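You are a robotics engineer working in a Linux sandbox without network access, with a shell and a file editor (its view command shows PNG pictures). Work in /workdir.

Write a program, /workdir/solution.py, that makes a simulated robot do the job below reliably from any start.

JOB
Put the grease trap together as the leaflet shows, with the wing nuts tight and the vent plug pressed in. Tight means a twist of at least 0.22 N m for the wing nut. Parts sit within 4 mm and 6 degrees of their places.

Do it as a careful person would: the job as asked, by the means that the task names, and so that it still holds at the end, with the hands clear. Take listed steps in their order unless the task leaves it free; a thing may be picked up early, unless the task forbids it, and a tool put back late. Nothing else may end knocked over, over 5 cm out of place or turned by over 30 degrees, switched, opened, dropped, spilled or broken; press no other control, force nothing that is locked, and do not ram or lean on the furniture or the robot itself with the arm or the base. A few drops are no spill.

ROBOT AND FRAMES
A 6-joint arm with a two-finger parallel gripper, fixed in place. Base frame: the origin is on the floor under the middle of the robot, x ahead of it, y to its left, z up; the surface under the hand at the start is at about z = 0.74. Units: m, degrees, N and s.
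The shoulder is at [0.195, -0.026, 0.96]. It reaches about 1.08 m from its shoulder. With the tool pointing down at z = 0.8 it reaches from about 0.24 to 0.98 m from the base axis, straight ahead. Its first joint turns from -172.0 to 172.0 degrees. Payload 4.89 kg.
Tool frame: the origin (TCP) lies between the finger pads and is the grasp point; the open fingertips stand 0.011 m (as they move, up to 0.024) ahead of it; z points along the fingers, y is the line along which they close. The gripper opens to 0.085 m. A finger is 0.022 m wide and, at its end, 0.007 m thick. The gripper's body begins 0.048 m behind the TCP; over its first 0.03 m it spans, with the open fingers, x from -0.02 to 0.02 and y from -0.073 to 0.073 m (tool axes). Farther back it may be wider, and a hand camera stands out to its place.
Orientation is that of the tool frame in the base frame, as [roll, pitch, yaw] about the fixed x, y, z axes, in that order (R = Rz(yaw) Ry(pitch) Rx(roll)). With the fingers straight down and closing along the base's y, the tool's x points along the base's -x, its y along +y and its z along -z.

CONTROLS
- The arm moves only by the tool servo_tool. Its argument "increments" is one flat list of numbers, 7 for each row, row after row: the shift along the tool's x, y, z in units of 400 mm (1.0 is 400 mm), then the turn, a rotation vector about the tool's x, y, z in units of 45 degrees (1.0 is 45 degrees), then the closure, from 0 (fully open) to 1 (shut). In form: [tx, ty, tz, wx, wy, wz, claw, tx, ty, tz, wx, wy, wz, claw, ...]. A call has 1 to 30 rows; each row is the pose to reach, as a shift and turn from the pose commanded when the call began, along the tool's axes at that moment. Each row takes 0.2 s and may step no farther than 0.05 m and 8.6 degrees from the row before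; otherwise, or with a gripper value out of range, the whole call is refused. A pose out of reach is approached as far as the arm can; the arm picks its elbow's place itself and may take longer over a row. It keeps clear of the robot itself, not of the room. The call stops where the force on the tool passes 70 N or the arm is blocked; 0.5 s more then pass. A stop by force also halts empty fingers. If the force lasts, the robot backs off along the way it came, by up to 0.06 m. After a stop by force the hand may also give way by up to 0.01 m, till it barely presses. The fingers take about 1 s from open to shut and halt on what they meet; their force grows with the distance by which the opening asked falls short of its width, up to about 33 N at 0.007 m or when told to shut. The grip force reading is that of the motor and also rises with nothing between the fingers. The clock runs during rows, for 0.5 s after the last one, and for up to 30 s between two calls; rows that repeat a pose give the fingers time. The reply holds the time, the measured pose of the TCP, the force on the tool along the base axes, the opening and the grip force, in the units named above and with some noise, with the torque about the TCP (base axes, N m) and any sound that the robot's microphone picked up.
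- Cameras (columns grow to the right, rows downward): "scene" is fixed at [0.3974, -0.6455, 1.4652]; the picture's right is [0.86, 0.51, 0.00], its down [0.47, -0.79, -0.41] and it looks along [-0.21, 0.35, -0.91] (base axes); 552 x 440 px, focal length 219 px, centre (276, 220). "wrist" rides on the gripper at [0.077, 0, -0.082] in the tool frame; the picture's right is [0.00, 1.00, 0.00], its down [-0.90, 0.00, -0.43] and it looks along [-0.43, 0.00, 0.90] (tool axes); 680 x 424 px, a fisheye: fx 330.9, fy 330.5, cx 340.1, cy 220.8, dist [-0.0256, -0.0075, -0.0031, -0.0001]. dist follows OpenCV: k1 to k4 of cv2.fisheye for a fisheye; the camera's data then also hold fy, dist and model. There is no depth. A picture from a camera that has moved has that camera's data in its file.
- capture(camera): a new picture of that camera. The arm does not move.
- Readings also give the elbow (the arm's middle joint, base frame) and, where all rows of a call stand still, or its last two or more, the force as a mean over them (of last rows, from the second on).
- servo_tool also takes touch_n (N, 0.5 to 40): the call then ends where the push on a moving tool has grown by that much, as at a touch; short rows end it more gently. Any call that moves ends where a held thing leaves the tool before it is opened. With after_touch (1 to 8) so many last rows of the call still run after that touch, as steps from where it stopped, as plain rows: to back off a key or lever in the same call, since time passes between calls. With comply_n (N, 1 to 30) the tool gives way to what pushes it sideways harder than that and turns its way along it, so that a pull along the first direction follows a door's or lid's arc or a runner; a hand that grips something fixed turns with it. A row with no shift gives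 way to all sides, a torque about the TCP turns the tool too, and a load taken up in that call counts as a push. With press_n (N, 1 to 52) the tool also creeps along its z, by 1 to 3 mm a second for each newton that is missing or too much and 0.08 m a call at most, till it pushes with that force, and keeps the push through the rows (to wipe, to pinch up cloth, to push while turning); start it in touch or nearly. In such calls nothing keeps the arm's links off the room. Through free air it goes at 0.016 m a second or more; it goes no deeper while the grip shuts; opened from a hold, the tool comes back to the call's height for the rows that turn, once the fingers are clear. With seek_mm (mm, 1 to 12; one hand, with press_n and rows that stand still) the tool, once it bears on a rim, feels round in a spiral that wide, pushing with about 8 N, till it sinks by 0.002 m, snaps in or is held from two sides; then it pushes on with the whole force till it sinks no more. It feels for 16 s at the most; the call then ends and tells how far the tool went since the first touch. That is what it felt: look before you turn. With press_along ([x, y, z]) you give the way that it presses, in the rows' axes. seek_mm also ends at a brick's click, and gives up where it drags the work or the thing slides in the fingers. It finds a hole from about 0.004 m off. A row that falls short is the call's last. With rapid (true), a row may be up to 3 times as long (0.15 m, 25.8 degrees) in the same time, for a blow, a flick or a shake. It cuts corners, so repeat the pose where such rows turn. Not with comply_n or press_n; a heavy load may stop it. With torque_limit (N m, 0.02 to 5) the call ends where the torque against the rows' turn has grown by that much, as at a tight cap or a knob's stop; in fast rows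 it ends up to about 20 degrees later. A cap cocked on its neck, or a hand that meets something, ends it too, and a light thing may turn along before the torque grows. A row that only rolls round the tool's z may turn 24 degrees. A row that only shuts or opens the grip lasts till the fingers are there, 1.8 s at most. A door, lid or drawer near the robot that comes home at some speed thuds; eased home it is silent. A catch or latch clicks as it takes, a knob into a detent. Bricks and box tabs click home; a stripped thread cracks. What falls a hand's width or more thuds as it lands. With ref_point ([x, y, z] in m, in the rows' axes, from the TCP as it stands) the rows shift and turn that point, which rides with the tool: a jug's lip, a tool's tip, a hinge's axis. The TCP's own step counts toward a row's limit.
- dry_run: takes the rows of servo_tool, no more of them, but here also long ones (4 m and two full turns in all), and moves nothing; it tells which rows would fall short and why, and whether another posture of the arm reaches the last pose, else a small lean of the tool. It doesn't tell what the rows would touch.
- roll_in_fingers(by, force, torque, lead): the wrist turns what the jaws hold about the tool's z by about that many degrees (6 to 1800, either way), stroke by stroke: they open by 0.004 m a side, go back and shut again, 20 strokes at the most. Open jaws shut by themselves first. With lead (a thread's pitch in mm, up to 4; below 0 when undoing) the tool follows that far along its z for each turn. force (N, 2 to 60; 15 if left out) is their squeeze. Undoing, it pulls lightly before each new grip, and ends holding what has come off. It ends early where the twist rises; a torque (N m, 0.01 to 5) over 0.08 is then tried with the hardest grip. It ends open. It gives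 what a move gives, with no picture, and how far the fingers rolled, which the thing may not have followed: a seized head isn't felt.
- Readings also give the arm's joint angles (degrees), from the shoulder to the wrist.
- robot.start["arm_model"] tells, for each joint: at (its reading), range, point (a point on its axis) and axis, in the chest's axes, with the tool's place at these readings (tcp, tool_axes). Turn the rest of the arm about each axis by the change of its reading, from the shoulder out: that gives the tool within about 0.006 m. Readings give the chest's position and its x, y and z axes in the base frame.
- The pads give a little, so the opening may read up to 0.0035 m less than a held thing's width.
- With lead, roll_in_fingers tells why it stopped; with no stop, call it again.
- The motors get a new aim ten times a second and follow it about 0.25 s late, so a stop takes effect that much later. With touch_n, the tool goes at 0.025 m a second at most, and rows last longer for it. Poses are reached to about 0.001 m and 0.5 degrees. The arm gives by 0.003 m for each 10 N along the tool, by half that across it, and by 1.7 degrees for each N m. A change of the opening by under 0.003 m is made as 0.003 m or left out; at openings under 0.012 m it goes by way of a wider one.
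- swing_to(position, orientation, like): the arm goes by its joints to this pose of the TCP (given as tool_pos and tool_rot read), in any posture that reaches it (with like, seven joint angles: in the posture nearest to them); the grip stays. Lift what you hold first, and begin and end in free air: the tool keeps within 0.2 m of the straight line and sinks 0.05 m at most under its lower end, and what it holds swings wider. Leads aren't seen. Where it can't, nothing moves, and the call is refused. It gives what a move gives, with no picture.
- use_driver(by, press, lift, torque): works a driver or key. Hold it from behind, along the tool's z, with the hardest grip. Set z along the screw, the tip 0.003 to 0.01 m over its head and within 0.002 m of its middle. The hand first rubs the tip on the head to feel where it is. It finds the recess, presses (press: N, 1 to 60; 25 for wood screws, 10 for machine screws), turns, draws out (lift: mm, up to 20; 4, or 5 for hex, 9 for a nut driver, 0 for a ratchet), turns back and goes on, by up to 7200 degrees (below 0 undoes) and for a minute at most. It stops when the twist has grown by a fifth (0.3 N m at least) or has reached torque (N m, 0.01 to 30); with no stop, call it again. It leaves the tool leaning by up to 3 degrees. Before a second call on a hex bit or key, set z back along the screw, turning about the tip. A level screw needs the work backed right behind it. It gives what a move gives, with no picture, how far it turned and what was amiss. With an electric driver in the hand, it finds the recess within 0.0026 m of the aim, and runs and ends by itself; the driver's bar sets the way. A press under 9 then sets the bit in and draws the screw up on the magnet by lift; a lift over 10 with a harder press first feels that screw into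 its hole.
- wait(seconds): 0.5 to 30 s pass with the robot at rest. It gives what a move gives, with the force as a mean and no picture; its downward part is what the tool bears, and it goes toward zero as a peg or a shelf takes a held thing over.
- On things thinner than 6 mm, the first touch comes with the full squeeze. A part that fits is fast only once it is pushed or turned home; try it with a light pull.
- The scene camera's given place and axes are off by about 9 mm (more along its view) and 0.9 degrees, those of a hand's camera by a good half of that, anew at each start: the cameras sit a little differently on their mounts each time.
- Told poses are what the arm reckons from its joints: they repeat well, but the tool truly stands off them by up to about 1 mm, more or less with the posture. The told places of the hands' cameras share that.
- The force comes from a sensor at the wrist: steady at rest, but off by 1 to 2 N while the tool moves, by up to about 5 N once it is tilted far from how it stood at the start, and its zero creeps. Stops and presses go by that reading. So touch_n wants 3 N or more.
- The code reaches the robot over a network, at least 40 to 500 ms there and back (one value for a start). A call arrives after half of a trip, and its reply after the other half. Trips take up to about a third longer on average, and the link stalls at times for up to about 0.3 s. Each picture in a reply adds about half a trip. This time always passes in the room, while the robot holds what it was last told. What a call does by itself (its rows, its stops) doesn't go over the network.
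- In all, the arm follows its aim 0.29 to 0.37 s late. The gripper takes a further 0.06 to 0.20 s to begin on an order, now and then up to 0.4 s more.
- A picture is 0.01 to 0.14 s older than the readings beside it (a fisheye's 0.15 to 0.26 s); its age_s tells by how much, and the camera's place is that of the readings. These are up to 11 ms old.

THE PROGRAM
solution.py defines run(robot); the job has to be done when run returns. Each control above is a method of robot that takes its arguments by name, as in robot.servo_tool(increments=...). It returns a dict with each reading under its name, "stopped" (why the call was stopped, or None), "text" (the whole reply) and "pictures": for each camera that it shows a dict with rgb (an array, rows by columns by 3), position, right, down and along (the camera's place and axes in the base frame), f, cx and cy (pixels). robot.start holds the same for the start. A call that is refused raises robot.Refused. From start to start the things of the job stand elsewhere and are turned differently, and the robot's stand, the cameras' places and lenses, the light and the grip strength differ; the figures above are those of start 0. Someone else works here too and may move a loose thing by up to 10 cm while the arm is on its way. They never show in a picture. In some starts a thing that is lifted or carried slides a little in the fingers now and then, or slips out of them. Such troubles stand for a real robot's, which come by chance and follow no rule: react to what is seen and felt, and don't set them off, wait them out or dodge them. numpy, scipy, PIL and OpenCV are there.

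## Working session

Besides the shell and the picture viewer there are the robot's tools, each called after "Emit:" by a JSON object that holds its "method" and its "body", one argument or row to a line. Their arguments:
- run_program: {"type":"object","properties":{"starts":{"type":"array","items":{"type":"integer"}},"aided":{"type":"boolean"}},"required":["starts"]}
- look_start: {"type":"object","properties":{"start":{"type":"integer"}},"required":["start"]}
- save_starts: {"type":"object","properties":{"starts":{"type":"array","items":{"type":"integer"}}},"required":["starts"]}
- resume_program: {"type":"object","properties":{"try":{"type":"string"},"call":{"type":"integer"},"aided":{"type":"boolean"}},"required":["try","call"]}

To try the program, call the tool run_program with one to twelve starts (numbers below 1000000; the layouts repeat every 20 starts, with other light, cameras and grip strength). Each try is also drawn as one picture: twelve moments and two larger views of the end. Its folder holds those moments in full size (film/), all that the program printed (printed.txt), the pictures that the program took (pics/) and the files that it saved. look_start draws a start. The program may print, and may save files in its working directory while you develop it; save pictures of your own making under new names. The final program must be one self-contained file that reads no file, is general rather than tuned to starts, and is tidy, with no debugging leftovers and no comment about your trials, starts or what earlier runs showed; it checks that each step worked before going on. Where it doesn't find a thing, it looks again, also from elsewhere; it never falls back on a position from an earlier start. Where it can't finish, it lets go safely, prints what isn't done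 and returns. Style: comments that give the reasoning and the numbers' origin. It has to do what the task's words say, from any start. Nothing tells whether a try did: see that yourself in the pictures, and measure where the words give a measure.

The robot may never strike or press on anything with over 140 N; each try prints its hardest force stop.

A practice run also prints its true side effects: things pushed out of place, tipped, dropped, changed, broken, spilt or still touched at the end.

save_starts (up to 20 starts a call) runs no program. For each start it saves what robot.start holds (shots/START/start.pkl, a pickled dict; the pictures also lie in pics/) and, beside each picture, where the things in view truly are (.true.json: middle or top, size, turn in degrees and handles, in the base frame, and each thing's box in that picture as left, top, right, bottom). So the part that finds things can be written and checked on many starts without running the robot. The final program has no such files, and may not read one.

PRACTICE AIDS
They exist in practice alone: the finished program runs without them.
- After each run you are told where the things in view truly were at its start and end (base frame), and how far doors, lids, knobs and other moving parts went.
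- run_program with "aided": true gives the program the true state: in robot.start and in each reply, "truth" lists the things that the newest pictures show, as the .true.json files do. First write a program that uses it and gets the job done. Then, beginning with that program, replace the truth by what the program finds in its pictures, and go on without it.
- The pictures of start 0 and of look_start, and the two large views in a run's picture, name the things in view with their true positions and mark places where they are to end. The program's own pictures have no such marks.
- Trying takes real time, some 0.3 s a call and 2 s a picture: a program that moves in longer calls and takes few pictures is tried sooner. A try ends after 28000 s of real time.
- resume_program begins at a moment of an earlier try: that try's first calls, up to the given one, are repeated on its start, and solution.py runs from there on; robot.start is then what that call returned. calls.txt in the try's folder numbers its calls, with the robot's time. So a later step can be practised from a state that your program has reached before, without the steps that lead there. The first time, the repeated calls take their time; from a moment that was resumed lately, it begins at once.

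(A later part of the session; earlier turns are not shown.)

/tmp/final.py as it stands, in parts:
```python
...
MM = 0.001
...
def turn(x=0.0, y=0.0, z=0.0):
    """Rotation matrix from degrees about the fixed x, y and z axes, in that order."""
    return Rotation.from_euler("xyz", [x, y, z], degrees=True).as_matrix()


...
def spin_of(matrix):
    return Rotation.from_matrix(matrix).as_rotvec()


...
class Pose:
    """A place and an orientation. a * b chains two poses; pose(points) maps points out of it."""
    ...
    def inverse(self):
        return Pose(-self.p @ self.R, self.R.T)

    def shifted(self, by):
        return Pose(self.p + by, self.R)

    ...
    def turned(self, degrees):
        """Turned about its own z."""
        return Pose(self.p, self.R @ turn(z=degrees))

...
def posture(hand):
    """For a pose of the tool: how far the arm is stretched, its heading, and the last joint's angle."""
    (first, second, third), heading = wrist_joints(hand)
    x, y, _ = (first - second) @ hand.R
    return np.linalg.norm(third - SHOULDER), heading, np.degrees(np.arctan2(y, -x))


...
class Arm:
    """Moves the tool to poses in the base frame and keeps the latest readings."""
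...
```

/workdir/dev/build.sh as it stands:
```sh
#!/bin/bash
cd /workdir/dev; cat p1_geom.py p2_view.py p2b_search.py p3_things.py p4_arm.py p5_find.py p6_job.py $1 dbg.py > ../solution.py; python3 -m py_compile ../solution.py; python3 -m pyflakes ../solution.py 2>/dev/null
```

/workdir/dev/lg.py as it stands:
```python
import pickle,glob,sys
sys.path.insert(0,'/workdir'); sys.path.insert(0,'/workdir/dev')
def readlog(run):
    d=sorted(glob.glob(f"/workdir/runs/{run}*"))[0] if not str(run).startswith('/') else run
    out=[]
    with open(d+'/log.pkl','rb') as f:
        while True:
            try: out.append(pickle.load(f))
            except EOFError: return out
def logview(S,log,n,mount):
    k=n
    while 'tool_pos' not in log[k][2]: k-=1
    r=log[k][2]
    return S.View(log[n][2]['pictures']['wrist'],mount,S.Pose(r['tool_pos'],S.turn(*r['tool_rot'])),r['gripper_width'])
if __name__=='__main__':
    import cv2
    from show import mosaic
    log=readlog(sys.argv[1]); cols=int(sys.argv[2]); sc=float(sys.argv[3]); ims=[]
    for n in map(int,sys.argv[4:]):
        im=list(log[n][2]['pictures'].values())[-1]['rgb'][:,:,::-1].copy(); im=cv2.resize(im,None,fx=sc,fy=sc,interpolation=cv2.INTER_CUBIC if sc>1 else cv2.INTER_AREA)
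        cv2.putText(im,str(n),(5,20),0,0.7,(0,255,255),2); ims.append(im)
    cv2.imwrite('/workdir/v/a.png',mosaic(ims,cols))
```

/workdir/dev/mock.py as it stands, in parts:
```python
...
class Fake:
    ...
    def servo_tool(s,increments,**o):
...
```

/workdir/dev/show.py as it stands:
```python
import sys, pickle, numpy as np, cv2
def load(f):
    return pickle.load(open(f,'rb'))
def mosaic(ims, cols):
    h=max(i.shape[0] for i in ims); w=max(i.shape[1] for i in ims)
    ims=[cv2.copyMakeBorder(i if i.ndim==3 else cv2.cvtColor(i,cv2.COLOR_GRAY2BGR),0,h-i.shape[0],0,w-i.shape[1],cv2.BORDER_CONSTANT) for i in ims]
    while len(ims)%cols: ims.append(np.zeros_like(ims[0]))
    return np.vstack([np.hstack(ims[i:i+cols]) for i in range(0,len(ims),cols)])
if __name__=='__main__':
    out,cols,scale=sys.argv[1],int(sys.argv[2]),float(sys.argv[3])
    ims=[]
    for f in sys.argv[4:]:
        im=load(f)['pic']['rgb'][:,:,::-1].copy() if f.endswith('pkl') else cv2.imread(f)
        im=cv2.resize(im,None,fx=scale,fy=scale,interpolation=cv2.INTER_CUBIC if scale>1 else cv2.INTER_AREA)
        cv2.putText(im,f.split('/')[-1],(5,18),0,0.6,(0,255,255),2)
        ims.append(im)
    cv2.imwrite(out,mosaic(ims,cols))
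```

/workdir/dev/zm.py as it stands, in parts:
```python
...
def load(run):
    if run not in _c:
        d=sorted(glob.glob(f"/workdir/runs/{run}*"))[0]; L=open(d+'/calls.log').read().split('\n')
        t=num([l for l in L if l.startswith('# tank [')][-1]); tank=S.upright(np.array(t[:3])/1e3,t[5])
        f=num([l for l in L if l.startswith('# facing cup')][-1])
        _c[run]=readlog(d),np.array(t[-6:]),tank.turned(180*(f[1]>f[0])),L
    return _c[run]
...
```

```bash
cd /workdir; head -n 30 runs/026_start120/calls.log | cut -c1-290; cd dev; python3 -c "
from lg import *
import numpy as np
for r in '026_start120','028_start241':
    log=readlog(r); s=log[0][2]
    print(s['pictures']['scene']['position'], s['tool_pos'], s['joint angles'], s['elbow'])
log=readlog('028_start241'); print(log[382][2]['text']); print({k:v for k,v in log[382][2].items() if k not in('pictures','text','truth')})
log=readlog('026_start120'); print(log[1][2]['text']); print(log[3][2]['text'])
print(log[0][2]['arm_model'])
"; grep -h 'at its end' runs/0*/calls.log ../runs/0*/calls.log 2>/dev/null| cut -c1-300; grep -n dry_run e2.py
```

```text
# tank? [('[354.4 -637.5 858.8 | 0.00 0.00 42.57]', (1.0), 160)]
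1 t4.1 r20  p[-0.2035, -0.7475, 1.0941] [180.0, 0.1, 180.0] F[-0.1, 0.2, -0.1] M0.0 w0.0851 g0.0 j-119.2 out of reach, approached as far as the arm can: row 1 (row 1: the arm would meet the robot's body; short by 0.017 m and 2.0 degrees)
2 capture wrist real12 
# tank above ('[248.7 -700.2 842.1 | 0.00 0.00 179.11]', (0.55), 91)
3 t7.7 r23  p[-0.204, -0.7474, 1.1497] [-178.2, 2.9, 147.8] F[0.1, 0.3, 0.2] M-0.01 w0.0851 g0.0 j-87.8 out of reach, approached as far as the arm can: row 9 (row 9: the arm would meet the robot's body; short by 0.0 m and 9.0 degrees)
4 capture scene real19 
5 capture wrist real21 
# tank? [('[354.4 -637.5 858.8 | 0.00 0.00 42.57]', (1.0), 160)]
6 t12.1 r20  p[-0.204, -0.7474, 1.1497] [-178.2, 2.9, 147.8] F[0.2, 0.4, 0.4] M-0.01 w0.0851 g0.0 j-87.8 out of reach, approached as far as the arm can: row 1 (row 1: the arm would meet the robot's body; short by 0.019 m and 1.0 degrees)
7 capture wrist real36 
# tank above ('[329.9 -541.6 875.7 | 0.00 0.00 136.65]', (0.72), 89)
8 t14.3 r29  p[-0.204, -0.7474, 1.1497] [-178.2, 2.9, 147.4] F[0.1, 0.7, 0.3] M-0.01 w0.0851 g0.1 j-87.3 out of reach, approached as far as the arm can: row 2 (row 2: the arm would meet the robot's body; short by 0.0 m and 3.0 degrees)
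9 capture scene real45 
10 capture wrist real47 
# tank? [('[354.4 -637.5 858.8 | 0.00 0.00 42.57]', (1.0), 160), ('[-84.3 -480.4 849.4 | 0.00 0.00 44.17]', (0.61), 196), ('[322.6 -467.6 856.7 | 0.00 0.00 46.79]', (0.6), 156)]
11 t18.5 r20  p[-0.204, -0.7474, 1.1497] [-178.2, 2.9, 147.3] F[0.2, 0.4, 0.3] M-0.01 w0.0851 g0.0 j-87.3 out of reach, approached as far as the arm can: row 1 (row 1: the arm would meet the robot's body; short by 0.019 m and 2.0 degrees)
12 capture wrist real67 
# tank above ('[330.4 -540.9 875.8 | 0.00 0.00 136.62]', (0.7), 91)
13 t20.6 r30  p[-0.2038, -0.7473, 1.1505] [-178.1, 2.9, 146.8] F[0.3, 0.2, -0.2] M-0.02 w0.0851 g0.0 j-86.8 out of reach, approached as far as the arm can: row 2 (row 2: the arm would meet the robot's body; short by 0.0 m and 3.0 degrees)
14 t23.9 r13  p[-0.2091, -0.7725, 1.1505] [-175.3, 7.0, 99.2] F[-0.08, 0.39, -0.09] M0.0 w0.0851 g0.0 j-37.7 
15 capture scene real76 
16 capture wrist real78 
# tank? [('[354.4 -637.5 858.8 | 0.00 0.00 42.57]', (1.0), 160)]
17 t29.7 r20  p[0.1342, -0.7923, 1.1213] [-177.1, -5.3, 100.8] F[-0.6, -0.2, 0.5] M-0.01 w0.0851 g0.0 j-13.9 out of reach, approached as far as the arm can: row 10 (row 10: joint 3 at its end (1 is at the shoulder); short by 0.03 m and 1.0 degrees)
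18 capture wrist real91 
# tank above ('[351.2 -636.5 847.1 | 0.00 0.00 43.09]', (1.0), 186)
19 t35.3 r20  p[0.6415, -0.5517, 1.0875] [-179.8, -4.1, 113.5] F[-0.01, -0.07, 0.41] M0.0 w0.0851 g0.1 j13.2 
20 capture wrist real100 
21 t39.6 r17  p[0.6393, -0.5379, 1.088] [179.8, -4.7, -155.4] F[-0.1, 0.08, 0.06] M-0.01 w0.0851 g0.1 j-75.7 
22 capture wrist real104 
[ 0.2142 -0.6514  1.4656] [-0.2055, -0.748, 1.094] [-119.3, 44.4, 0.0, 34.9, 79.3, 89.9, -119.3] [-0.0788, -0.2631, 1.264]
[ 0.3952 -0.5011  1.4656] [-0.1794, -0.7549, 1.0056] [-117.3, 42.9, 0.0, 50.7, 93.6, 90.0, -117.3] [-0.0669, -0.26, 1.271]
clock: 1106.0
tool_pos: [0.1554, -0.6588, 0.9998]
tool_rot: [-178.8, -46.5, -32.6]
ft_force: [0.4, 2.1, -1.0]
moment: [-0.29, -0.05, -0.16]
gripper_width: 0.0359
gripper_force: 26.9
joint angles: [-109.1, 18.1, 0.0, 105.8, 136.0, 44.7, 108.0]
elbow: [0.0231, -0.1269, 1.364]
out of reach, approached as far as the arm can: row 19 (row 19: the arm would meet the robot's body; short by 0.038 m and 5.0 degrees)
joints allow a turn about the tool's z of: [60.0, -280.0]
chest position: [0.0, -0.0001, 0.9599]
chest axes: [[1.0, -0.0001, 0.0], [0.0001, 1.0, 0.0], [0.0, 0.0, 1.0]]
{'stopped': None, 'clock': 1106.0, 'tool_pos': [0.1554, -0.6588, 0.9998], 'tool_rot': [-178.8, -46.5, -32.6], 'ft_force': [0.4, 2.1, -1.0], 'moment': [-0.29, -0.05, -0.16], 'gripper_width': 0.0359, 'gripper_force': 26.9, 'joint angles': [-109.1, 18.1, 0.0, 105.8, 136.0, 44.7, 108.0], 'elbow': [0.0231, -0.1269, 1.364], 'out of reach, approached as far as the arm can': "row 19 (row 19: the arm would meet the robot's body; short by 0.038 m and 5.0 degrees)", "joints allow a turn about the tool's z of": [60.0, -280.0], 'chest position': [0.0, -0.0001, 0.9599], 'chest axes': [[1.0, -0.0001, 0.0], [0.0001, 1.0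, 0.0], [0.0, 0.0, 1.0]]}
clock: 4.1
tool_pos: [-0.2035, -0.7475, 1.0941]
tool_rot: [180.0, 0.1, 180.0]
ft_force: [-0.1, 0.2, -0.1]
moment: [-0.03, 0.0, 0.0]
gripper_width: 0.0851
gripper_force: 0.0
joint angles: [-119.2, 44.1, 0.0, 35.4, 79.5, 90.0, -119.2]
elbow: [-0.078, -0.2619, 1.265]
out of reach, approached as far as the arm can: row 1 (row 1: the arm would meet the robot's body; short by 0.017 m and 2.0 degrees)
joints allow a turn about the tool's z of: [290.0, -50.0]
chest position: [-0.0001, -0.0, 0.9599]
chest axes: [[1.0, 0.0, 0.0], [0.0, 1.0, 0.0], [0.0, 0.0, 1.0]]
clock: 7.7
tool_pos: [-0.204, -0.7474, 1.1497]
tool_rot: [-178.2, 2.9, 147.8]
ft_force: [0.1, 0.3, 0.2]
moment: [-0.05, 0.01, -0.01]
gripper_width: 0.0851
gripper_force: 0.0
joint angles: [-120.1, 44.9, 0.0, 26.3, 73.1, 87.1, -87.8]
elbow: [-0.0842, -0.2628, 1.2611]
out of reach, approached as far as the arm can: row 9 (row 9: the arm would meet the robot's body; short by 0.0 m and 9.0 degrees)
joints allow a turn about the tool's z of: [260.0, -80.0]
chest position: [-0.0001, -0.0, 0.9599]
chest axes: [[1.0, 0.0, 0.0], [0.0, 1.0, 0.0], [0.0, 0.0, 1.0]]
{'at': [-119.27, 44.41, 0.0, 34.92, 79.26, 89.95, -119.31], 'range': [[-170.0, 170.0], [-95.0, 112.0], [0.0, 0.0], [2.0, 164.0], [-66.0, 273.0], [-170.0, 170.0], [-175.0, 175.0]], 'point': [[0.06, 0.0, 0.0], [0.1804, -0.0675, 0.0], [0.1804, -0.0675, 0.0], [-0.0793, -0.2629, 0.3036], [-0.2676, -0.5989, 0.3761], [-0.1568, -0.661, 0.3761], [-0.2056, -0.7482, 0.276]], 'axis': [[0.0, 0.0, 1.0], [0.8724, -0.4889, 0.0], [0.0, 0.0, 0.0], [0.8724, -0.4889, 0.0], [-0.8724, 0.4889, 0.0], [0.4889, 0.8724, 0.0013], [0.0014, 0.0007, -1.0]], 'slides': [False, False, False, False, False, False, False], 'tcp': [-0.2054, -0.7481, 0.1339], 'tool_axes': [[-1.0, -0.0007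, -0.0014], [-0.0007, 1.0, 0.0007], [0.0014, 0.0007, -1.0]]}
128 t354.9 r30 {'touch_n': 5} p[0.6455, -0.4285, 0.9991] [150.8, -15.6, -159.5] F[0.0, 0.5, -0.1] M0.05 w0.0205 g0.0 j-62.4 out of reach, approached as far as the arm can: row 1 (row 1: joint 3 at its end (1 is at the shoulder); short by 0.021 m and 0.0 degrees)
183 t527.8 r30 {'touch_n': 5} p[0.639, -0.4216, 1.0206] [150.9, -16.2, -159.4] F[0.1, 0.0, -0.5] M0.03 w0.0201 g0.0 j-62.0 out of reach, approached as far as the arm can: row 1 (row 1: joint 3 at its end (1 is at the shoulder); short by 0.026 m and 0.0 degrees)
189 t547.5 r21  p[0.6295, -0.4126, 1.053] [151.2, -16.1, -159.5] F[0.2, -0.7, -0.5] M-0.02 w0.0201 g0.0 j-62.1 out of reach, approached as far as the arm can: row 17 (row 17: joint 3 at its end (1 is at the shoulder); short by 0.011 m and 0.0 degrees)
17 t29.7 r20  p[0.1342, -0.7923, 1.1213] [-177.1, -5.3, 100.8] F[-0.6, -0.2, 0.5] M-0.01 w0.0851 g0.0 j-13.9 out of reach, approached as far as the arm can: row 10 (row 10: joint 3 at its end (1 is at the shoulder); short by 0.03 m and 1.0 degrees)
36:    print(robot.dry_run(increments=[0,0,0,0,0,3.9,0, 1.5,0,0,0,0,0,0]))
```

```bash
cd /workdir; ls runs/026_start120 runs/026_start120/film; sed -n 30,40p dev/e2.py; ls runs | head -30
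```

```text
runs/026_start120:
calls.log
calls.txt
film
film.png
log.pkl
pics
printed.txt
solution.py

runs/026_start120/film:
00_0s.png
01_24s.png
02_88s.png
03_132s.png
04_188s.png
05_271s.png
06_431s.png
07_613s.png
08_761s.png
09_894s.png
10_1110s.png
11_1245s.png
    a.take(d)
    for c in [0.2,0.4,0.6,0.8,0.9,1.0]:
        d = a.take(robot.servo_tool(increments=[0,0,0,0,0,0,c]*2))
        print(c, d['gripper_width'], d['gripper_force'], d['clock'])
        a.shot('claw%d' % (c*10))
    print(d['text'])
    print(robot.dry_run(increments=[0,0,0,0,0,3.9,0, 1.5,0,0,0,0,0,0]))
002_start15
003_start10
004_start10
005_start10
006_start10
007_start10
008_start0
008_start2
008_start3
008_start7
009_start0
009_start17
009_start2
009_start3
009_start7
009_start9
010_start0
010_start10
010_start2
010_start3
010_start4
010_start5
010_start6
010_start7
010_start8
010_start9
011_start0
011_start10
011_start11
011_start12
```

View /workdir/runs/026_start120/film/00_0s.png

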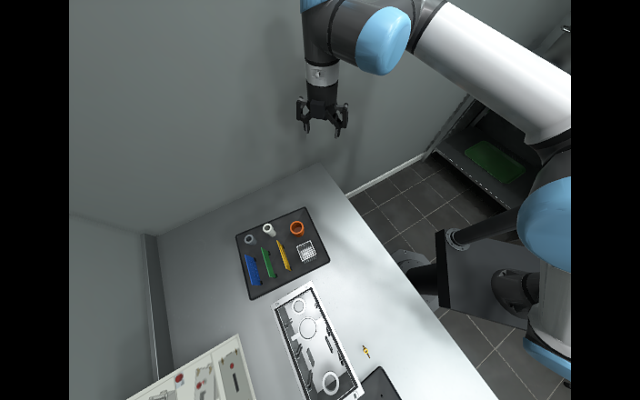

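```bash
cd /workdir; grep -l 'dry' runs/*/printed.txt runs/*/calls.txt 2>/dev/null | head; grep -h -i 'posture\|fall short\|reached' runs/00*/printed.txt | head -5 | cut -c1-600; ls runs/*start[0-9]*0/calls.log | head -40; for f in runs/*start{0,20,60,80,100,140,300,320}/calls.log; do echo $f; sed -n 2,3p $f | cut -c1-200; done 2>/dev/null | tail -40
```

```text
runs/004_start10/calls.txt
{'stopped': None, 'text': "would fall short: row 2 (row 2: the arm would meet the robot's body; short by 0.268 m and 78.0 degrees; no clear posture reaches the last pose from here)", 'would fall short': "row 2 (row 2: the arm would meet the robot's body; short by 0.268 m and 78.0 degrees; no clear posture reaches the last pose from here)", 'pictures': {}}
runs/005_start10/calls.log
runs/006_start10/calls.log
runs/007_start10/calls.log
runs/010_start10/calls.log
runs/011_start10/calls.log
runs/012_start20/calls.log
runs/013_start10/calls.log
runs/013_start20/calls.log
runs/014_start10/calls.log
runs/018_start60/calls.log
runs/018_start70/calls.log
runs/019_start80/calls.log
runs/019_start90/calls.log
runs/020_start210/calls.log
runs/021_start110/calls.log
runs/024_start230/calls.log
runs/026_start120/calls.log
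runs/027_start130/calls.log
runs/027_start140/calls.log
runs/028_start240/calls.log
runs/008_start0/calls.log
runs/009_start0/calls.log
1 t6.0 r12  p[0.386, -0.6614, 1.1076] [-180.0, -14.9, 116.0] F[-0.6, -0.1, 0.8] M-0.03 w0.0852 g0.2 j-9.1 
2 capture wrist real12 
runs/010_start0/calls.log
1 t7.0 r14  p[0.3861, -0.6615, 1.1079] [-180.0, -14.8, 116.0] F[-0.64, 0.43, 0.83] M-0.02 w0.0852 g0.0 j-9.1 
2 capture wrist real13 
runs/011_start0/calls.log
1 t5.9 r15  p[0.3859, -0.6614, 1.1076] [179.9, -14.9, 116.0] F[-0.77, 0.79, 0.96] M-0.02 w0.0852 g0.0 j-9.1 
2 capture wrist real8 
runs/012_start20/calls.log
1 t7.4 r19  p[0.3636, -0.6729, 1.1077] [179.8, -15.1, 114.2] F[0.85, -0.39, 0.16] M-0.03 w0.0851 g0.2 j-9.2 
2 capture wrist real11 
runs/013_start20/calls.log
1 t6.6 r19  p[0.3636, -0.6729, 1.1078] [179.8, -15.1, 114.2] F[0.32, 0.01, 0.14] M-0.04 w0.0851 g0.2 j-9.2 
2 capture wrist real8 
runs/018_start60/calls.log
1 t6.5 r17  p[0.3748, -0.6664, 1.1079] [-179.9, -14.8, 115.4] F[0.03, 0.78, -0.13] M-0.02 w0.0853 g0.2 j-9.4 
2 capture wrist real8 
runs/019_start80/calls.log
1 t6.8 r18  p[0.3818, -0.6551, 1.108] [-180.0, -14.8, 116.1] F[-0.88, -0.05, -0.07] M0.0 w0.0851 g0.0 j-9.4 
2 capture wrist real9 
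runs/*start100/calls.log
runs/027_start140/calls.log
1 t7.3 r14  p[0.3674, -0.67, 1.1081] [-179.8, -15.0, 114.6] F[0.52, 1.09, 0.83] M0.02 w0.0851 g0.1 j-9.2 
2 capture wrist real17 
runs/*start300/calls.log
runs/*start320/calls.log
```

```bash
cd /workdir/dev; python3 -c "
from lg import *
import numpy as np
log=readlog('026_start120'); s=log[0][2]['pictures']['scene']
def ray(u,v):
    u=(u-69)/0.909; v=v/0.909
    return np.array(s['right'])*(u-s['cx'])/s['f']+np.array(s['down'])*(v-s['cy'])/s['f']+np.array(s['along'])
p=np.array(s['position'])
for z in .6,.7,.8,.85:
    print(z,[(p+ray(*q)*(z-p[2])/ray(*q)[2]).round(3) for q in ((455,238),(508,290))])
for z in .9,1.0,1.1,1.2:
    print(z,[(p+ray(*q)*(z-p[2])/ray(*q)[2]).round(3) for q in ((520,217),)])
import cv2
cv2.imwrite('/workdir/v/a.png',cv2.resize(s['rgb'][:,:,::-1],None,fx=2,fy=2,interpolation=cv2.INTER_CUBIC))
"
cat > x9.py <<'EOF'

def run(robot):
    arm = Arm(robot); start = arm.pose
    def test(goal):
        step = start.inverse() * goal
        d = robot.r.dry_run(increments=[float(v) for v in [*step.p / 0.4, *np.degrees(spin_of(step.R)) / 45, 0]])
        return d['text']
    for d in [(50,0,0),(-50,0,0),(0,50,0),(0,-20,0),(0,0,50),(0,0,-50),(0,0,-150),(300,0,0),(0,300,0),(300,300,0),(560,80,0)]:
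        print(d, test(start.shifted(np.array(d) * MM)))
    for a in (-45, -20, 20, 45, 90, 150):
        print('roll', a, test(start.turned(a)))
    print(robot.r.servo_tool(increments=[0,0,0,0,0,0,0]*2)['text'])
EOF
./build.sh x9.py
```

```text
0.6 [array([-0.18 , -0.025,  0.6  ]), array([0.015, 0.179, 0.6  ])]
0.7 [array([-0.135, -0.098,  0.7  ]), array([0.038, 0.083, 0.7  ])]
0.8 [array([-0.089, -0.17 ,  0.8  ]), array([ 0.061, -0.013,  0.8  ])]
0.85 [array([-0.066, -0.206,  0.85 ]), array([ 0.072, -0.061,  0.85 ])]
0.9 [array([-0.181, -0.005,  0.9  ])]
1.0 [array([-0.111, -0.119,  1.   ])]
1.1 [array([-0.041, -0.233,  1.1  ])]
1.2 [array([ 0.029, -0.348,  1.2  ])]
```

Emit:
{"method": "run_program", "body": {
  "starts": [120]
}}

```text
start 120: the program ran to its end; ended at 3 s after 18 calls; force stops 0; side effects: none; picture: runs/029_start120/film.png
truly, at the start (base frame, m): grease trap tank middle [0.356, -0.631, 0.806], turned -137.0 degrees; blue baffle middle [0.22, -0.901, 0.791], turned -51.0 degrees; yellow baffle middle [0.144, -0.808, 0.791], turned -51.0 degrees; green baffle middle [0.182, -0.854, 0.791], turned -51.0 degrees; strainer basket middle [0.109, -0.726, 0.789], turned -141.0 degrees; skimming cup middle [0.028, -0.793, 0.776], turned -141.0 degrees; inlet pipe middle [0.118, -0.965, 0.771], turned -141.0 degrees; outlet pipe middle [0.064, -0.9, 0.786], turned -141.0 degrees; trap lid middle [0.696, -0.358, 0.771], turned 12.0 degrees; wing nut middle [0.352, -0.459, 0.751], turned 45.0 degrees
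truly, at the end (base frame, m): grease trap tank middle [0.356, -0.631, 0.806], turned -137.0 degrees; blue baffle middle [0.22, -0.901, 0.791], turned -51.0 degrees; yellow baffle middle [0.144, -0.808, 0.791], turned -51.0 degrees; green baffle middle [0.182, -0.854, 0.791], turned -51.0 degrees; strainer basket middle [0.109, -0.726, 0.789], turned -141.0 degrees; skimming cup middle [0.028, -0.793, 0.776], turned -141.0 degrees; inlet pipe middle [0.118, -0.965, 0.771], turned -141.0 degrees; outlet pipe middle [0.064, -0.9, 0.786], turned -141.0 degrees; trap lid middle [0.696, -0.358, 0.771], turned 12.0 degrees; wing nut middle [0.352, -0.459, 0.751], turned 45.0 degrees
(50, 0, 0) would fall short: row 1 (row 1: the arm would meet the robot's body; short by 0.045 m and 0.0 degrees; another posture of the arm reaches the last pose)
(-50, 0, 0) every row is in reach
(0, 50, 0) would fall short: row 1 (row 1: the arm would meet the robot's body; short by 0.05 m and 0.0 degrees; no clear posture reaches the last pose from here; it does with the tool turned by [0.0, -15.0, 0.0] degrees about the base axes)
(0, -20, 0) every row is in reach
(0, 0, 50) every row is in reach
(0, 0, -50) would fall short: row 1 (row 1: the arm would meet the robot's body; short by 0.049 m and 0.0 degrees; no clear posture reaches the last pose from here; it does with the tool turned by [0.0, 15.0, 0.0] degrees about the base axes)
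(0, 0, -150) would fall short: row 1 (row 1: the arm would meet the robot's body; short by 0.149 m and 0.0 degrees; another posture of the arm reaches the last pose)
(300, 0, 0) would fall short: row 1 (row 1: the arm would meet the robot's body; short by 0.295 m and 0.0 degrees; another posture of the arm reaches the last pose)
(0, 300, 0) would fall short: row 1 (row 1: the arm would meet the robot's body; short by 0.3 m and 0.0 degrees; another posture of the arm reaches the last pose)
(300, 300, 0) would fall short: row 1 (row 1: the arm would meet the robot's body; short by 0.424 m and 0.0 degrees; another posture of the arm reaches the last pose)
(560, 80, 0) would fall short: row 1 (row 1: the arm would meet the robot's body; short by 0.564 m and 0.0 degrees; another posture of the arm reaches the last pose)
roll -45 every row is in reach
roll -20 every row is in reach
roll 20 every row is in reach
roll 45 every row is in reach
roll 90 every row is in reach
roll 150 every row is in reach
clock: 2.8
tool_pos: [-0.2054, -0.748, 1.0939]
tool_rot: [180.0, 0.1, 180.0]
ft_force: [0.1, 0.0, -0.1]
mean force: [-0.01, 0.02, 0.0]
moment: [0.0, 0.02, 0.0]
gripper_width: 0.0851
gripper_force: 0.0
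joint angles: [-119.3, 44.4, 0.0, 34.9, 79.3, 89.9, -119.3]
elbow: [-0.0788, -0.2631, 1.264]
joints allow a turn about the tool's z of: [290.0, -50.0]
chest position: [-0.0001, -0.0, 0.9599]
chest axes: [[1.0, 0.0, 0.0], [0.0, 1.0, 0.0], [0.0, 0.0, 1.0]]
```

View /workdir/v/a.png

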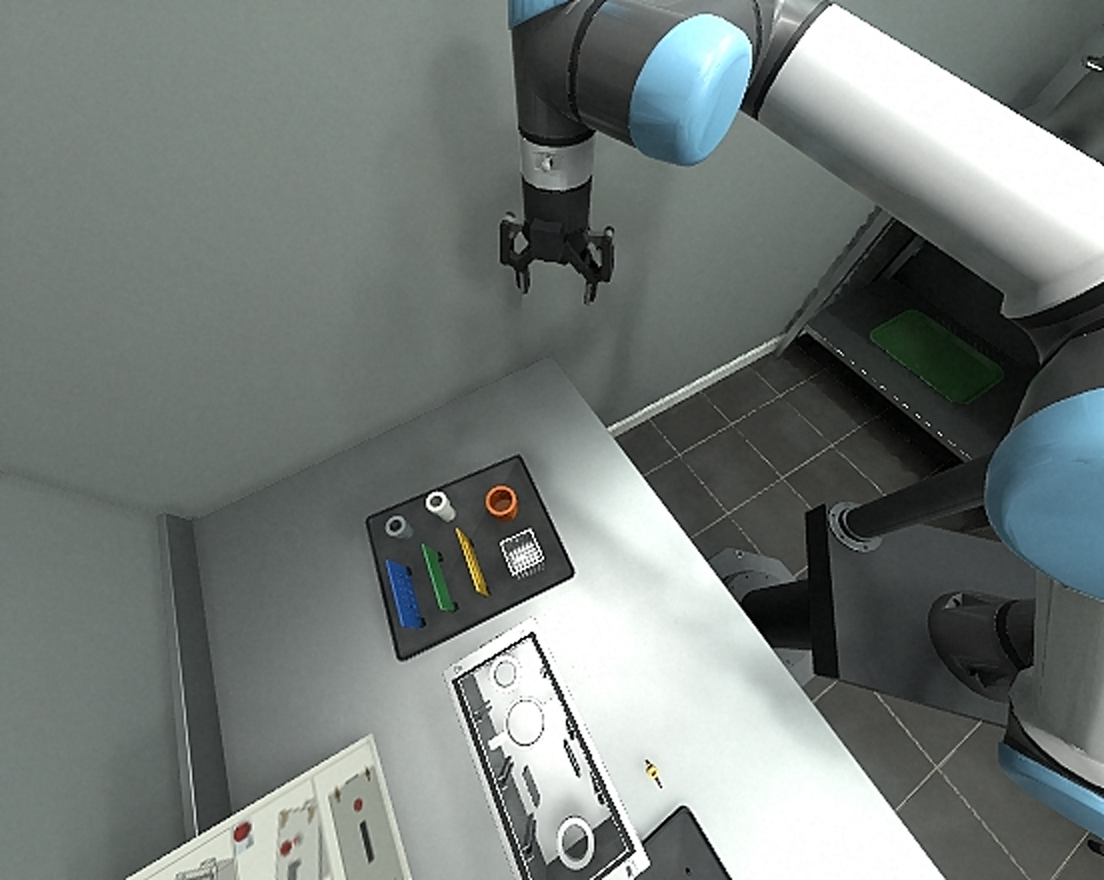

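```bash
cd /workdir/dev; ./build.sh; for r in 240 244 245 247; do echo == $r; grep -n 'FAILED' -B7 ../runs/028_start$r/calls.log | grep 'capture\|FAILED' | cut -c1-150 | head -20; done; python3 - <<'EOF'
import glob,pickle
out=[]
for d in sorted(glob.glob('/workdir/runs/0[12]*')):
    try:
        with open(d+'/log.pkl','rb') as f: s=pickle.load(f)[2]
        out.append((s['joint angles'][0],d[-12:]))
    except Exception as e: pass
out.sort(); print(out[:12],out[-4:],len(out))
EOF
```

```text
== 240
289-183 capture wrist real564 
291-185 capture wrist real567 
293-187 capture wrist real571 
294:# FAILED skimming cup no skimming cup was found [('[30.1 -15.0 -11.0 | 0.', [0.323, -0.641, 0.842], 110)]
716-437 capture wrist real1387 
720:# FAILED held lid the tank couldn't be made out
== 244
234-149 capture wrist real512 
236-151 capture wrist real516 
238-153 capture wrist real521 
239:# FAILED strainer basket no strainer basket was found [('[-124.5 -154.5 -85.0 |', [0.45, -0.417, 0.768], 90)]
337-223 capture wrist real687 
339-225 capture wrist real690 
341-227 capture wrist real695 
342:# FAILED skimming cup no skimming cup was found [('[34.6 11.1 -14.0 | 0.0', [0.623, -0.266, 0.839], 64)]
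769-440 capture wrist real1367 
773:# FAILED held lid the tank couldn't be made out
== 245
1054-716 capture wrist real1921 
1056-718 capture wrist real1924 
1058-720 capture wrist real1928 
1059:# FAILED skimming cup the skimming cup couldn't be made out from near by [('[27.0 433.6 -80.0 | 0.', [0.567, -0.544, 0.773], 68)]
2166-1542 capture wrist real3838 
2168-1544 capture wrist real3841 
2170-1546 capture wrist real3846 
2171:# FAILED outlet pipe no outlet pipe was found [('[113.4 -1.3 10.0 | 0.0', [0.533, -0.102, 0.863], 67)]
2400-1666 capture wrist real4158 
2402-1668 capture wrist real4162 
2404-1670 capture wrist real4167 
2405:# FAILED lid the fingers met something on the way down to the lid [('[37.8 -131.6 -84.0 | 0', [0.624, 0.018, 0.769], 6)]
== 247
749-526 capture wrist real1369 
751-528 capture wrist real1373 
753-530 capture wrist real1378 
754:# FAILED outlet pipe no outlet pipe was found [('[92.6 22.2 -9.0 | 0.00', [0.748, -0.229, 0.844], 48)]
1084-686 capture wrist real1814 
1088:# FAILED held lid the tank couldn't be made out
[(-119.3, '026_start120'), (-117.3, '028_start241'), (-116.8, '/012_start20'), (-116.8, '/013_start20'), (-114.7, '020_start201'), (-101.0, 's/010_start0'), (-101.0, 's/011_start0'), (-100.5, '024_start221'), (-100.5, '025_start221'), (-96.3, '026_start133'), (-95.9, '/016_start53'), (-94.6, '027_start140')] [(69.4, '028_start242'), (72.1, 's/010_start9'), (72.1, 's/011_start9'), (78.8, '/019_start86')] 148
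```

```bash
cd /workdir/dev; python3 zm.py 3 130 1.6 028_start240:183,187:323,-641,842 028_start244:149,153:450,-417,768 028_start244:223,227:623,-266,839 028_start245:716,720:567,-544,773 028_start245:1542,1546:533,-102,863 028_start247:526,530:748,-229,844
```

```text
(no output)
```

View /workdir/v/a.png

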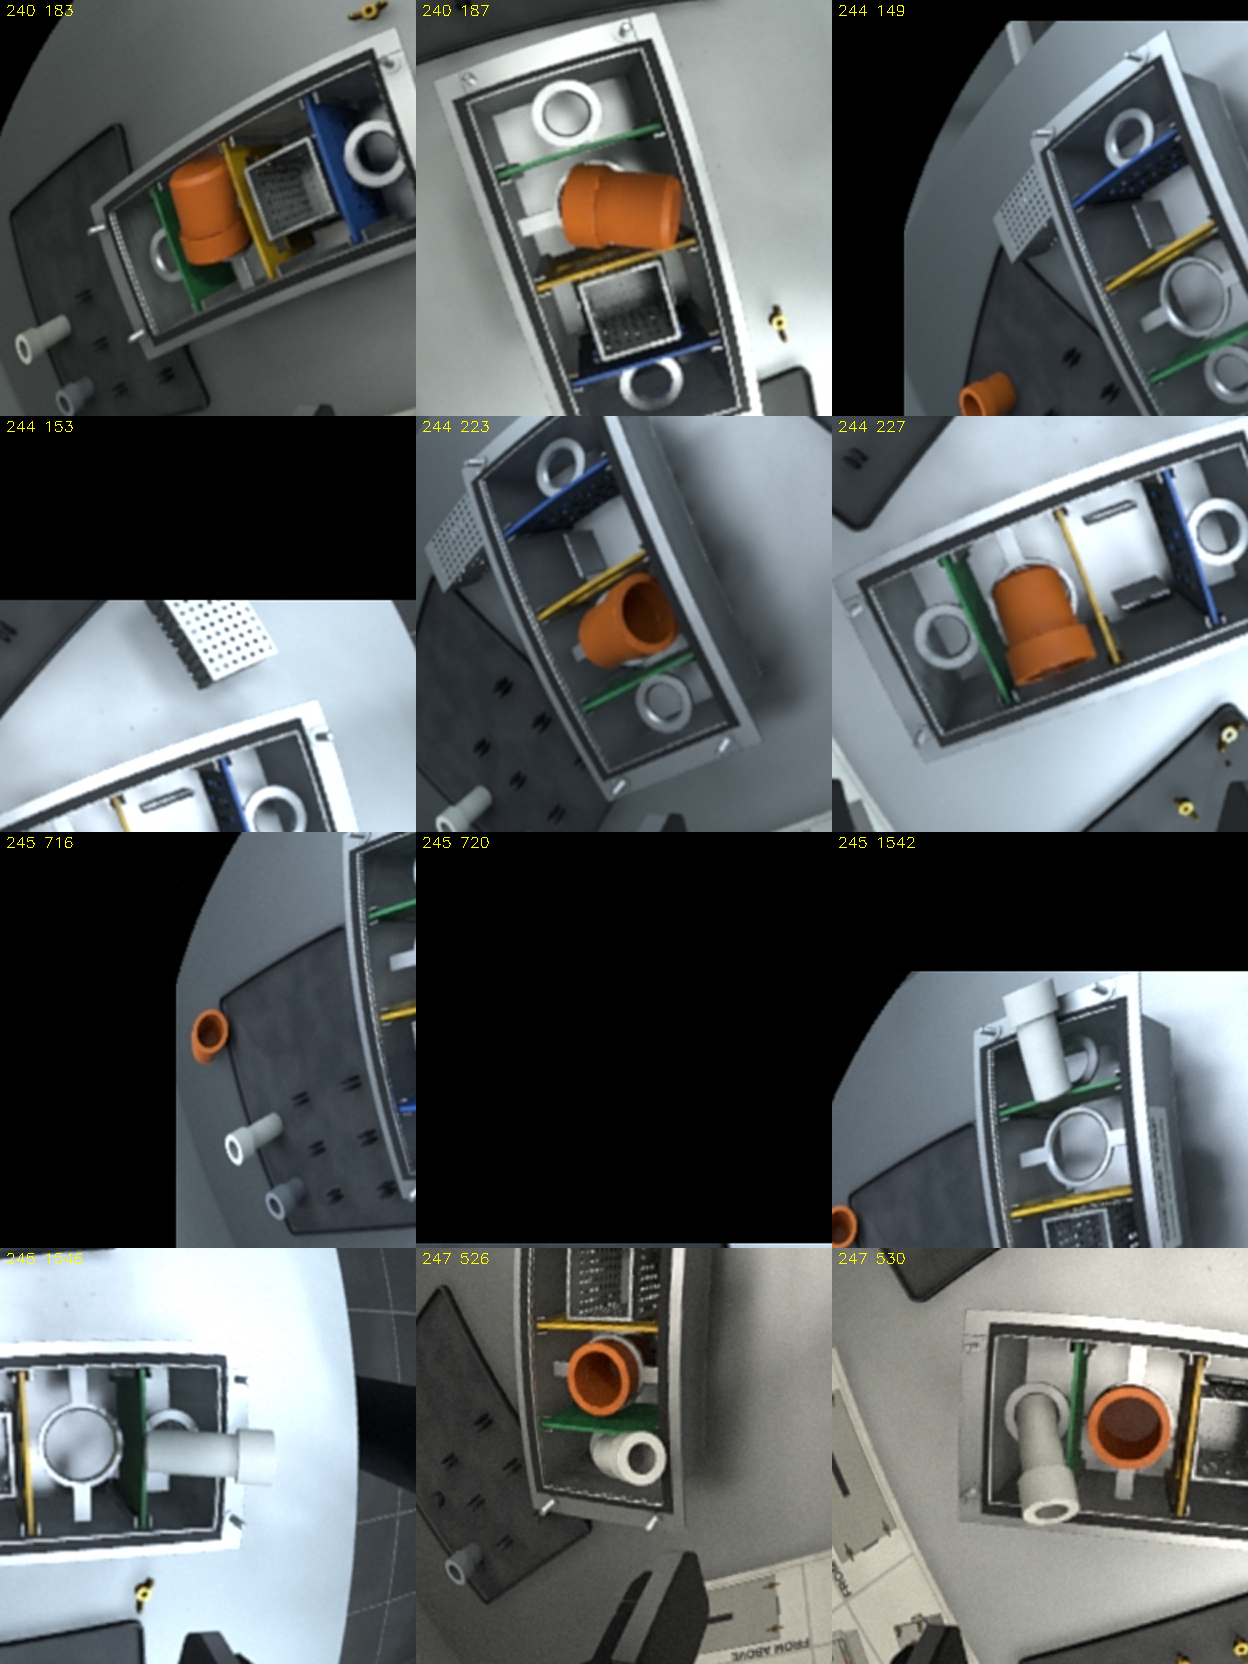

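```bash
cd /workdir/dev; cat > t52.py <<'EOF'
from lg import *
import numpy as np
out=[]
for d in sorted(glob.glob('/workdir/runs/02[1678]*'))+sorted(glob.glob('/workdir/runs/019*')):
    import re
    L=[l for l in open(d+'/calls.log') if re.match(r'\d+ t',l)]
    import solution as S
    hs=[]
    for l in L[8:]:
        m=re.search(r' p\[(.*?)\] \[(.*?)\]',l); P=S.Pose(eval(m[1]),S.turn(*eval(m[2])))
        hs.append((round(S.posture(P)[1]),round(S.posture(P)[0],2),int(l.split()[0]),round(180-P.tilt)))
    out.append((min(hs),max(hs)[0],d[-12:]))
out.sort()
for o in out[:14]: print(o)
print(max(o[1] for o in out))
EOF
python3 t52.py; grep -n 'matches skimming\|TROUBLE\|# near\|aside' ../runs/028_start245/calls.log | sed -n 1,40p | cut -c1-330
```

```text
23:# matches skimming cup [('[600.1 -430.4 809.0 | 0.00 0.00 0.00]', (0.89), 496)]
36:# near [688.3 -353.5 838.9 | 0.08 -0.00 87.79] [688.4 -353.5 838.6 | -0.07 0.00 -92.31] 0 0 1.0 138
72:# near [748.0 -355.8 839.3 | -0.85 0.01 87.80] [748.5 -355.8 838.5 | 0.21 -0.01 -92.25] 0 0 0.99 138
106:# near [808.4 -358.1 838.9 | 0.09 -0.00 87.79] [808.3 -358.0 839.1 | -0.10 0.00 -92.31] 0 0 1.0 138
140:# near [604.1 -324.7 833.8 | 0.00 0.00 87.58] [604.2 -325.1 833.9 | 0.00 0.00 -2.22] 0 0 1.0 108
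153:# TROUBLE the arm was stopped: the held thing left the tool
163:# near [603.9 -322.8 833.4 | 0.00 0.00 87.04] [604.0 -322.6 834.1 | 0.00 0.00 -3.20] 0 0 1.0 108
194:# matches skimming cup [('[600.0 -430.1 808.9 | 0.00 0.00 0.00]', (0.95), 154)]
198:# near [600.0 -430.1 808.9 | 0.00 0.00 0.00] [600.4 -429.9 808.9 | 0.00 0.00 -45.00] 0 0 0.91 158
211:# TROUBLE the arm was stopped: the held thing left the tool
217:# matches skimming cup [('[594.9 -515.7 773.8 | 83.42 -0.02 -3.21]', (0.88), 113)]
220:# matches skimming cup [('[595.4 -515.4 772.2 | 84.86 -0.00 -2.89]', (0.83), 224), ('[595.4 -515.4 772.2 | 84.86 -0.00 -2.89]', (0.83), 224), ('[595.4 -515.4 772.2 | 84.86 -0.00 -2.89]', (0.83), 224)]
221:# aside cost 8.7  [595.4 -515.4 772.2 | 84.86 -0.00 -2.89] [595.5 -512.8 783.6 | 180.00 -20.00 87.11] [0.0 0.0 0.0 | 180.00 50.00 150.00] tilt after 15
232:# TROUBLE the arm was stopped: stopped in row 8: the held thing left the tool; the commanded pose is now the measured one
238:# matches skimming cup []
241:# matches skimming cup []
246:# matches skimming cup [('[944.0 67.0 770.0 | 85.34 -0.01 175.81]', (0.46), 228), ('[944.3 66.5 769.7 | 84.36 -0.01 176.39]', (0.49), 228)]
251:# matches skimming cup [('[560.1 -515.8 783.2 | 65.82 -1.96 -171.00]', (0.99), 212), ('[560.1 -515.8 783.3 | 65.68 -0.84 -171.54]', (0.99), 213), ('[560.1 -515.8 783.0 | 65.92 -0.82 -171.50]', (0.99), 215)]
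255:# matches skimming cup [('[563.5 -513.9 776.3 | 84.05 0.03 -177.69]', (0.7), 112)]
258:# matches skimming cup [('[563.7 -511.0 774.8 | 78.83 -0.06 -174.84]', (0.5), 222), ('[567.2 -511.9 769.3 | 85.10 -0.00 -178.67]', (0.49), 225), ('[563.7 -511.0 774.8 | 78.83 -0.06 -174.84]', (0.5), 222)]
263:# matches skimming cup []
268:# matches skimming cup [('[560.1 -515.5 784.4 | 65.76 -0.83 -171.52]', (0.99), 215), ('[560.1 -515.5 784.5 | 65.63 -0.83 -171.50]', (0.99), 213), ('[560.1 -515.5 784.4 | 65.76 -0.83 -171.52]', (0.99), 215)]
272:# matches skimming cup [('[564.0 -513.1 775.3 | 83.00 0.06 -177.34]', (0.65), 112)]
275:# matches skimming cup [('[567.3 -512.0 769.5 | 85.24 -0.00 -179.17]', (0.52), 224), ('[565.3 -512.2 773.8 | 82.70 0.06 -177.77]', (0.5), 223), ('[561.4 -510.5 781.6 | 73.63 0.04 -173.38]', (0.54), 221)]
280:# matches skimming cup [('[638.4 209.2 765.8 | 94.41 -0.02 -23.14]', (0.41), 226)]
285:# matches skimming cup [('[559.9 -516.2 782.0 | 66.37 -1.87 -170.84]', (1.0), 214), ('[560.0 -516.2 782.2 | 66.17 -0.78 -171.35]', (1.0), 215), ('[559.9 -516.1 781.9 | 66.61 -0.76 -171.31]', (1.0), 215)]
289:# matches skimming cup [('[563.4 -513.7 776.7 | 83.61 0.04 -177.45]', (0.69), 112)]
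292:# matches skimming cup [('[564.9 -511.0 774.2 | 79.63 0.23 -176.05]', (0.55), 225), ('[566.7 -511.8 770.8 | 84.16 0.02 -178.31]', (0.49), 225), ('[564.3 -511.0 774.2 | 79.64 -0.07 -175.30]', (0.54), 225)]
297:# matches skimming cup []
302:# matches skimming cup [('[560.2 -515.9 783.6 | 65.92 -1.93 -170.91]', (1.0), 212), ('[560.2 -515.9 783.7 | 65.73 -0.82 -171.47]', (1.0), 213), ('[560.2 -515.9 783.5 | 65.99 -0.81 -171.45]', (0.99), 215)]
306:# matches skimming cup [('[563.7 -513.1 775.3 | 83.44 0.06 -176.89]', (0.69), 112)]
309:# matches skimming cup [('[567.3 -512.0 768.7 | 85.68 -0.01 -178.82]', (0.48), 225), ('[564.2 -512.4 775.6 | 81.69 0.13 -176.62]', (0.53), 224), ('[563.8 -511.1 773.6 | 80.08 -0.05 -174.89]', (0.51), 225)]
314:# matches skimming cup []
319:# matches skimming cup [('[560.2 -515.6 784.2 | 65.87 -1.94 -170.92]', (0.99), 213), ('[560.2 -515.7 784.3 | 65.69 -0.82 -171.45]', (0.99), 214), ('[560.0 -515.5 783.5 | 66.57 -1.85 -170.85]', (0.97), 218)]
323:# matches skimming cup [('[563.6 -513.2 776.3 | 83.38 0.05 -177.28]', (0.71), 112)]
326:# matches skimming cup [('[567.4 -511.6 769.5 | 85.03 -0.00 -178.99]', (0.48), 225), ('[567.4 -511.6 769.5 | 85.03 -0.00 -178.99]', (0.48), 225), ('[562.8 -510.5 777.7 | 76.25 -0.02 -173.99]', (0.52), 221)]
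331:# matches skimming cup []
336:# matches skimming cup [('[560.0 -515.9 783.4 | 65.85 -1.95 -170.97]', (0.99), 214), ('[560.0 -515.9 783.6 | 65.67 -0.83 -171.49]', (1.0), 214), ('[559.9 -515.9 783.1 | 66.12 -0.80 -171.45]', (0.99), 215)]
340:# matches skimming cup [('[563.9 -513.1 775.2 | 83.37 0.06 -176.94]', (0.63), 112)]
343:# matches skimming cup [('[567.2 -511.7 770.3 | 84.33 0.01 -178.75]', (0.5), 224), ('[564.9 -512.2 774.8 | 82.09 0.09 -177.31]', (0.54), 223), ('[562.9 -510.7 776.9 | 77.13 -0.03 -174.17]', (0.51), 221)]Traceback (most recent call last):
  File "/workdir/dev/t52.py", line 12, in <module>
    out.append((min(hs),max(hs)[0],d[-12:]))
                ~~~^^^^
ValueError: min() iterable argument is empty
```

```bash
cd /workdir/dev; sed -i 's/    out.append((min(hs)/    if hs: out.append((min(hs)/' t52.py; sed -i "s#'/workdir/runs/019\*'#'/workdir/runs/01[69]*'#" t52.py; python3 t52.py; cat t51.py; cat ed.py
```

```text
((-110, np.float64(0.76), 136, 0), -35, '028_start241')
((-106, np.float64(0.58), 109, 42), -73, '026_start121')
((-105, np.float64(0.72), 94, 0), -35, '/016_start41')
((-105, np.float64(0.72), 96, 0), -37, '/019_start80')
((-105, np.float64(0.72), 101, 0), -35, '021_start101')
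((-105, np.float64(0.72), 107, 0), -35, '027_start141')
((-105, np.float64(0.72), 114, 0), -37, '026_start120')
((-105, np.float64(0.72), 114, 0), -34, '028_start240')
((-105, np.float64(0.72), 123, 0), -48, '027_start121')
((-105, np.float64(0.72), 123, 0), -37, '027_start140')
((-96, np.float64(0.79), 21, 5), -48, '/019_start81')
((-93, np.float64(0.69), 95, 0), -32, '/016_start56')
((-93, np.float64(0.69), 95, 0), -32, '026_start136')
((-89, np.float64(0.65), 97, 0), -22, '021_start114')
76
from zm import *
from solution import *
import time
S._say=lambda *a:said.append(a)
class A: pass
for run,ns,part,p,span in [('027_start121',(175,177),INLET,(446,-700),0.13),('027_start121',(183,185),INLET,(0.03,-0.3),0.3),('027_start121',(195,197),INLET,(0.1,0),0.3),('027_start121',(203,205),INLET,(0.03,-0.3),0.3),('027_start121',(215,217),INLET,(0.1,0),0.3),
   ('027_start140',(219,),NUT,(110,-726),0.13),('027_start140',(219,221),NUT,(110,-726),0.13),('027_start140',(347,349),NUT,(535,-486),0.13),('027_start140',(339,341),NUT,(535,-486),0.3),('027_start140',(355,357),NUT,(535,-486),0.13),('027_start124',(277,279),NUT,(542,-77),0.13),('027_start124',(342,344),NUT,(542,-77),0.13),('027_start140',(205,207),NUT,(352,-459),0.13),('027_start140',(223,225),NUT,(531,-481),0.13)]:
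    b=Bench(None); b.tank=load(run)[2]; said=[]; t=time.time()
    mid=np.r_[p,0]/1e3 if abs(p[0])>1 else b.beside(*p)
    print(run,ns,[S._ps(x) for x in b.loose([view(run,n) for n in ns],part,mid,span)],'%.1fs'%(time.time()-t),sorted([x[1] for x in said[0][2]])[::-1][:5])
def edit(f,*pairs):
    s=open(f).read()
    for a,b in pairs:
        assert s.count(a)==1,(f,s.count(a),a); s=s.replace(a,b)
    open(f,'w').write(s)
def between(f,a,b,new):
    s=open(f).read(); i=s.index(a); j=s.index(b,i); open(f,'w').write(s[:i]+new+s[j:])
```

```bash
cd /workdir; for b in 020 022 023 024 025; do echo == $b; grep -h 'DROP\|DONE\|FAILED' runs/${b}_*/calls.log | cut -c1-170 | grep -v DONE | grep -c DROP;  grep 'FAILED' runs/${b}_*/calls.log | cut -c1-260; done; cd dev; python3 t49.py 2>/dev/null | tail -32 | cut -c1-200; head -20 t49.py
```

```text
== 020
31
== 022
0
== 023
0
== 024
17
runs/024_start221/calls.log:# FAILED green baffle the green baffle lies where the fingers can't get at it
runs/024_start221/calls.log:# FAILED blue baffle the blue baffle lies where the fingers can't get at it
runs/024_start223/calls.log:# FAILED green baffle the green baffle lies where the fingers can't get at it
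runs/024_start226/calls.log:# FAILED green baffle the green baffle lies where the fingers can't get at it
runs/024_start227/calls.log:# FAILED green baffle the fingers didn't get hold of the green baffle
runs/024_start227/calls.log:# FAILED blue baffle the fingers missed the blue baffle
runs/024_start230/calls.log:# FAILED green baffle the green baffle lies where the fingers can't get at it
runs/024_start305/calls.log:# FAILED green baffle the green baffle lies where the fingers can't get at it
== 025
10
runs/025_start223/calls.log:# FAILED yellow baffle the fingers didn't get hold of the yellow baffle
runs/025_start223/calls.log:# FAILED green baffle the green baffle didn't go into its place
runs/025_start227/calls.log:# FAILED green baffle the green baffle lies where the fingers can't get at it
runs/025_start232/calls.log:# FAILED green baffle the green baffle lies where the fingers can't get at it
import glob,re,sys,numpy as np
num=lambda s:[float(x) for x in re.findall(r'-?\d+\.?\d*(?:e-?\d+)?',s)]
for d in sorted(sum((glob.glob(f'/workdir/runs/{b}_*') for b in sys.argv[1:]),[])):
    try: L=open(d+'/calls.log').read().split('\n')
    except: continue
    T=[l for l in L if l.startswith('# tank [')]
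    if not T: continue
    tank=num(T[-1]); part=None; g=None
    end=open(d+'/printed.txt').read().strip()[:60]
    for i,l in enumerate(L):
        if l.startswith('# plan'): part=l[7:].split(' cost')[0]
        m=re.match(r'(\d+) t([\d.]+) r(\d+) .*?p\[(.*?)\].* w([\d.]+) g([\d.]+)',l)
        if m:
            p=np.array(num(m[4]))
            if 'left the tool' in l and g:
                a=np.radians(tank[5]); q=(p[:2]*1e3-tank[:2])@np.array([[np.cos(a),-np.sin(a)],[np.sin(a),np.cos(a)]])
                print(d[14:],part,'dt %.1f'%(float(m[2])-g[0]),'up %.0f'%((p[2]-g[1][2])*1e3),'away %.0f'%(np.linalg.norm((p-g[1])[:2])*1e3),'in tank frame',q.round(),'OK' if 'put together' in end else end)
            if float(m[6])>10 and float(m[5])>0.001: g=g or (float(m[2]),p)
            else: g=Nonegrep: runs/022_*/calls.log: No such file or directory
grep: runs/022_*/calls.log: No such file or directory
grep: runs/023_*/calls.log: No such file or directory
grep: runs/023_*/calls.log: No such file or directory
```

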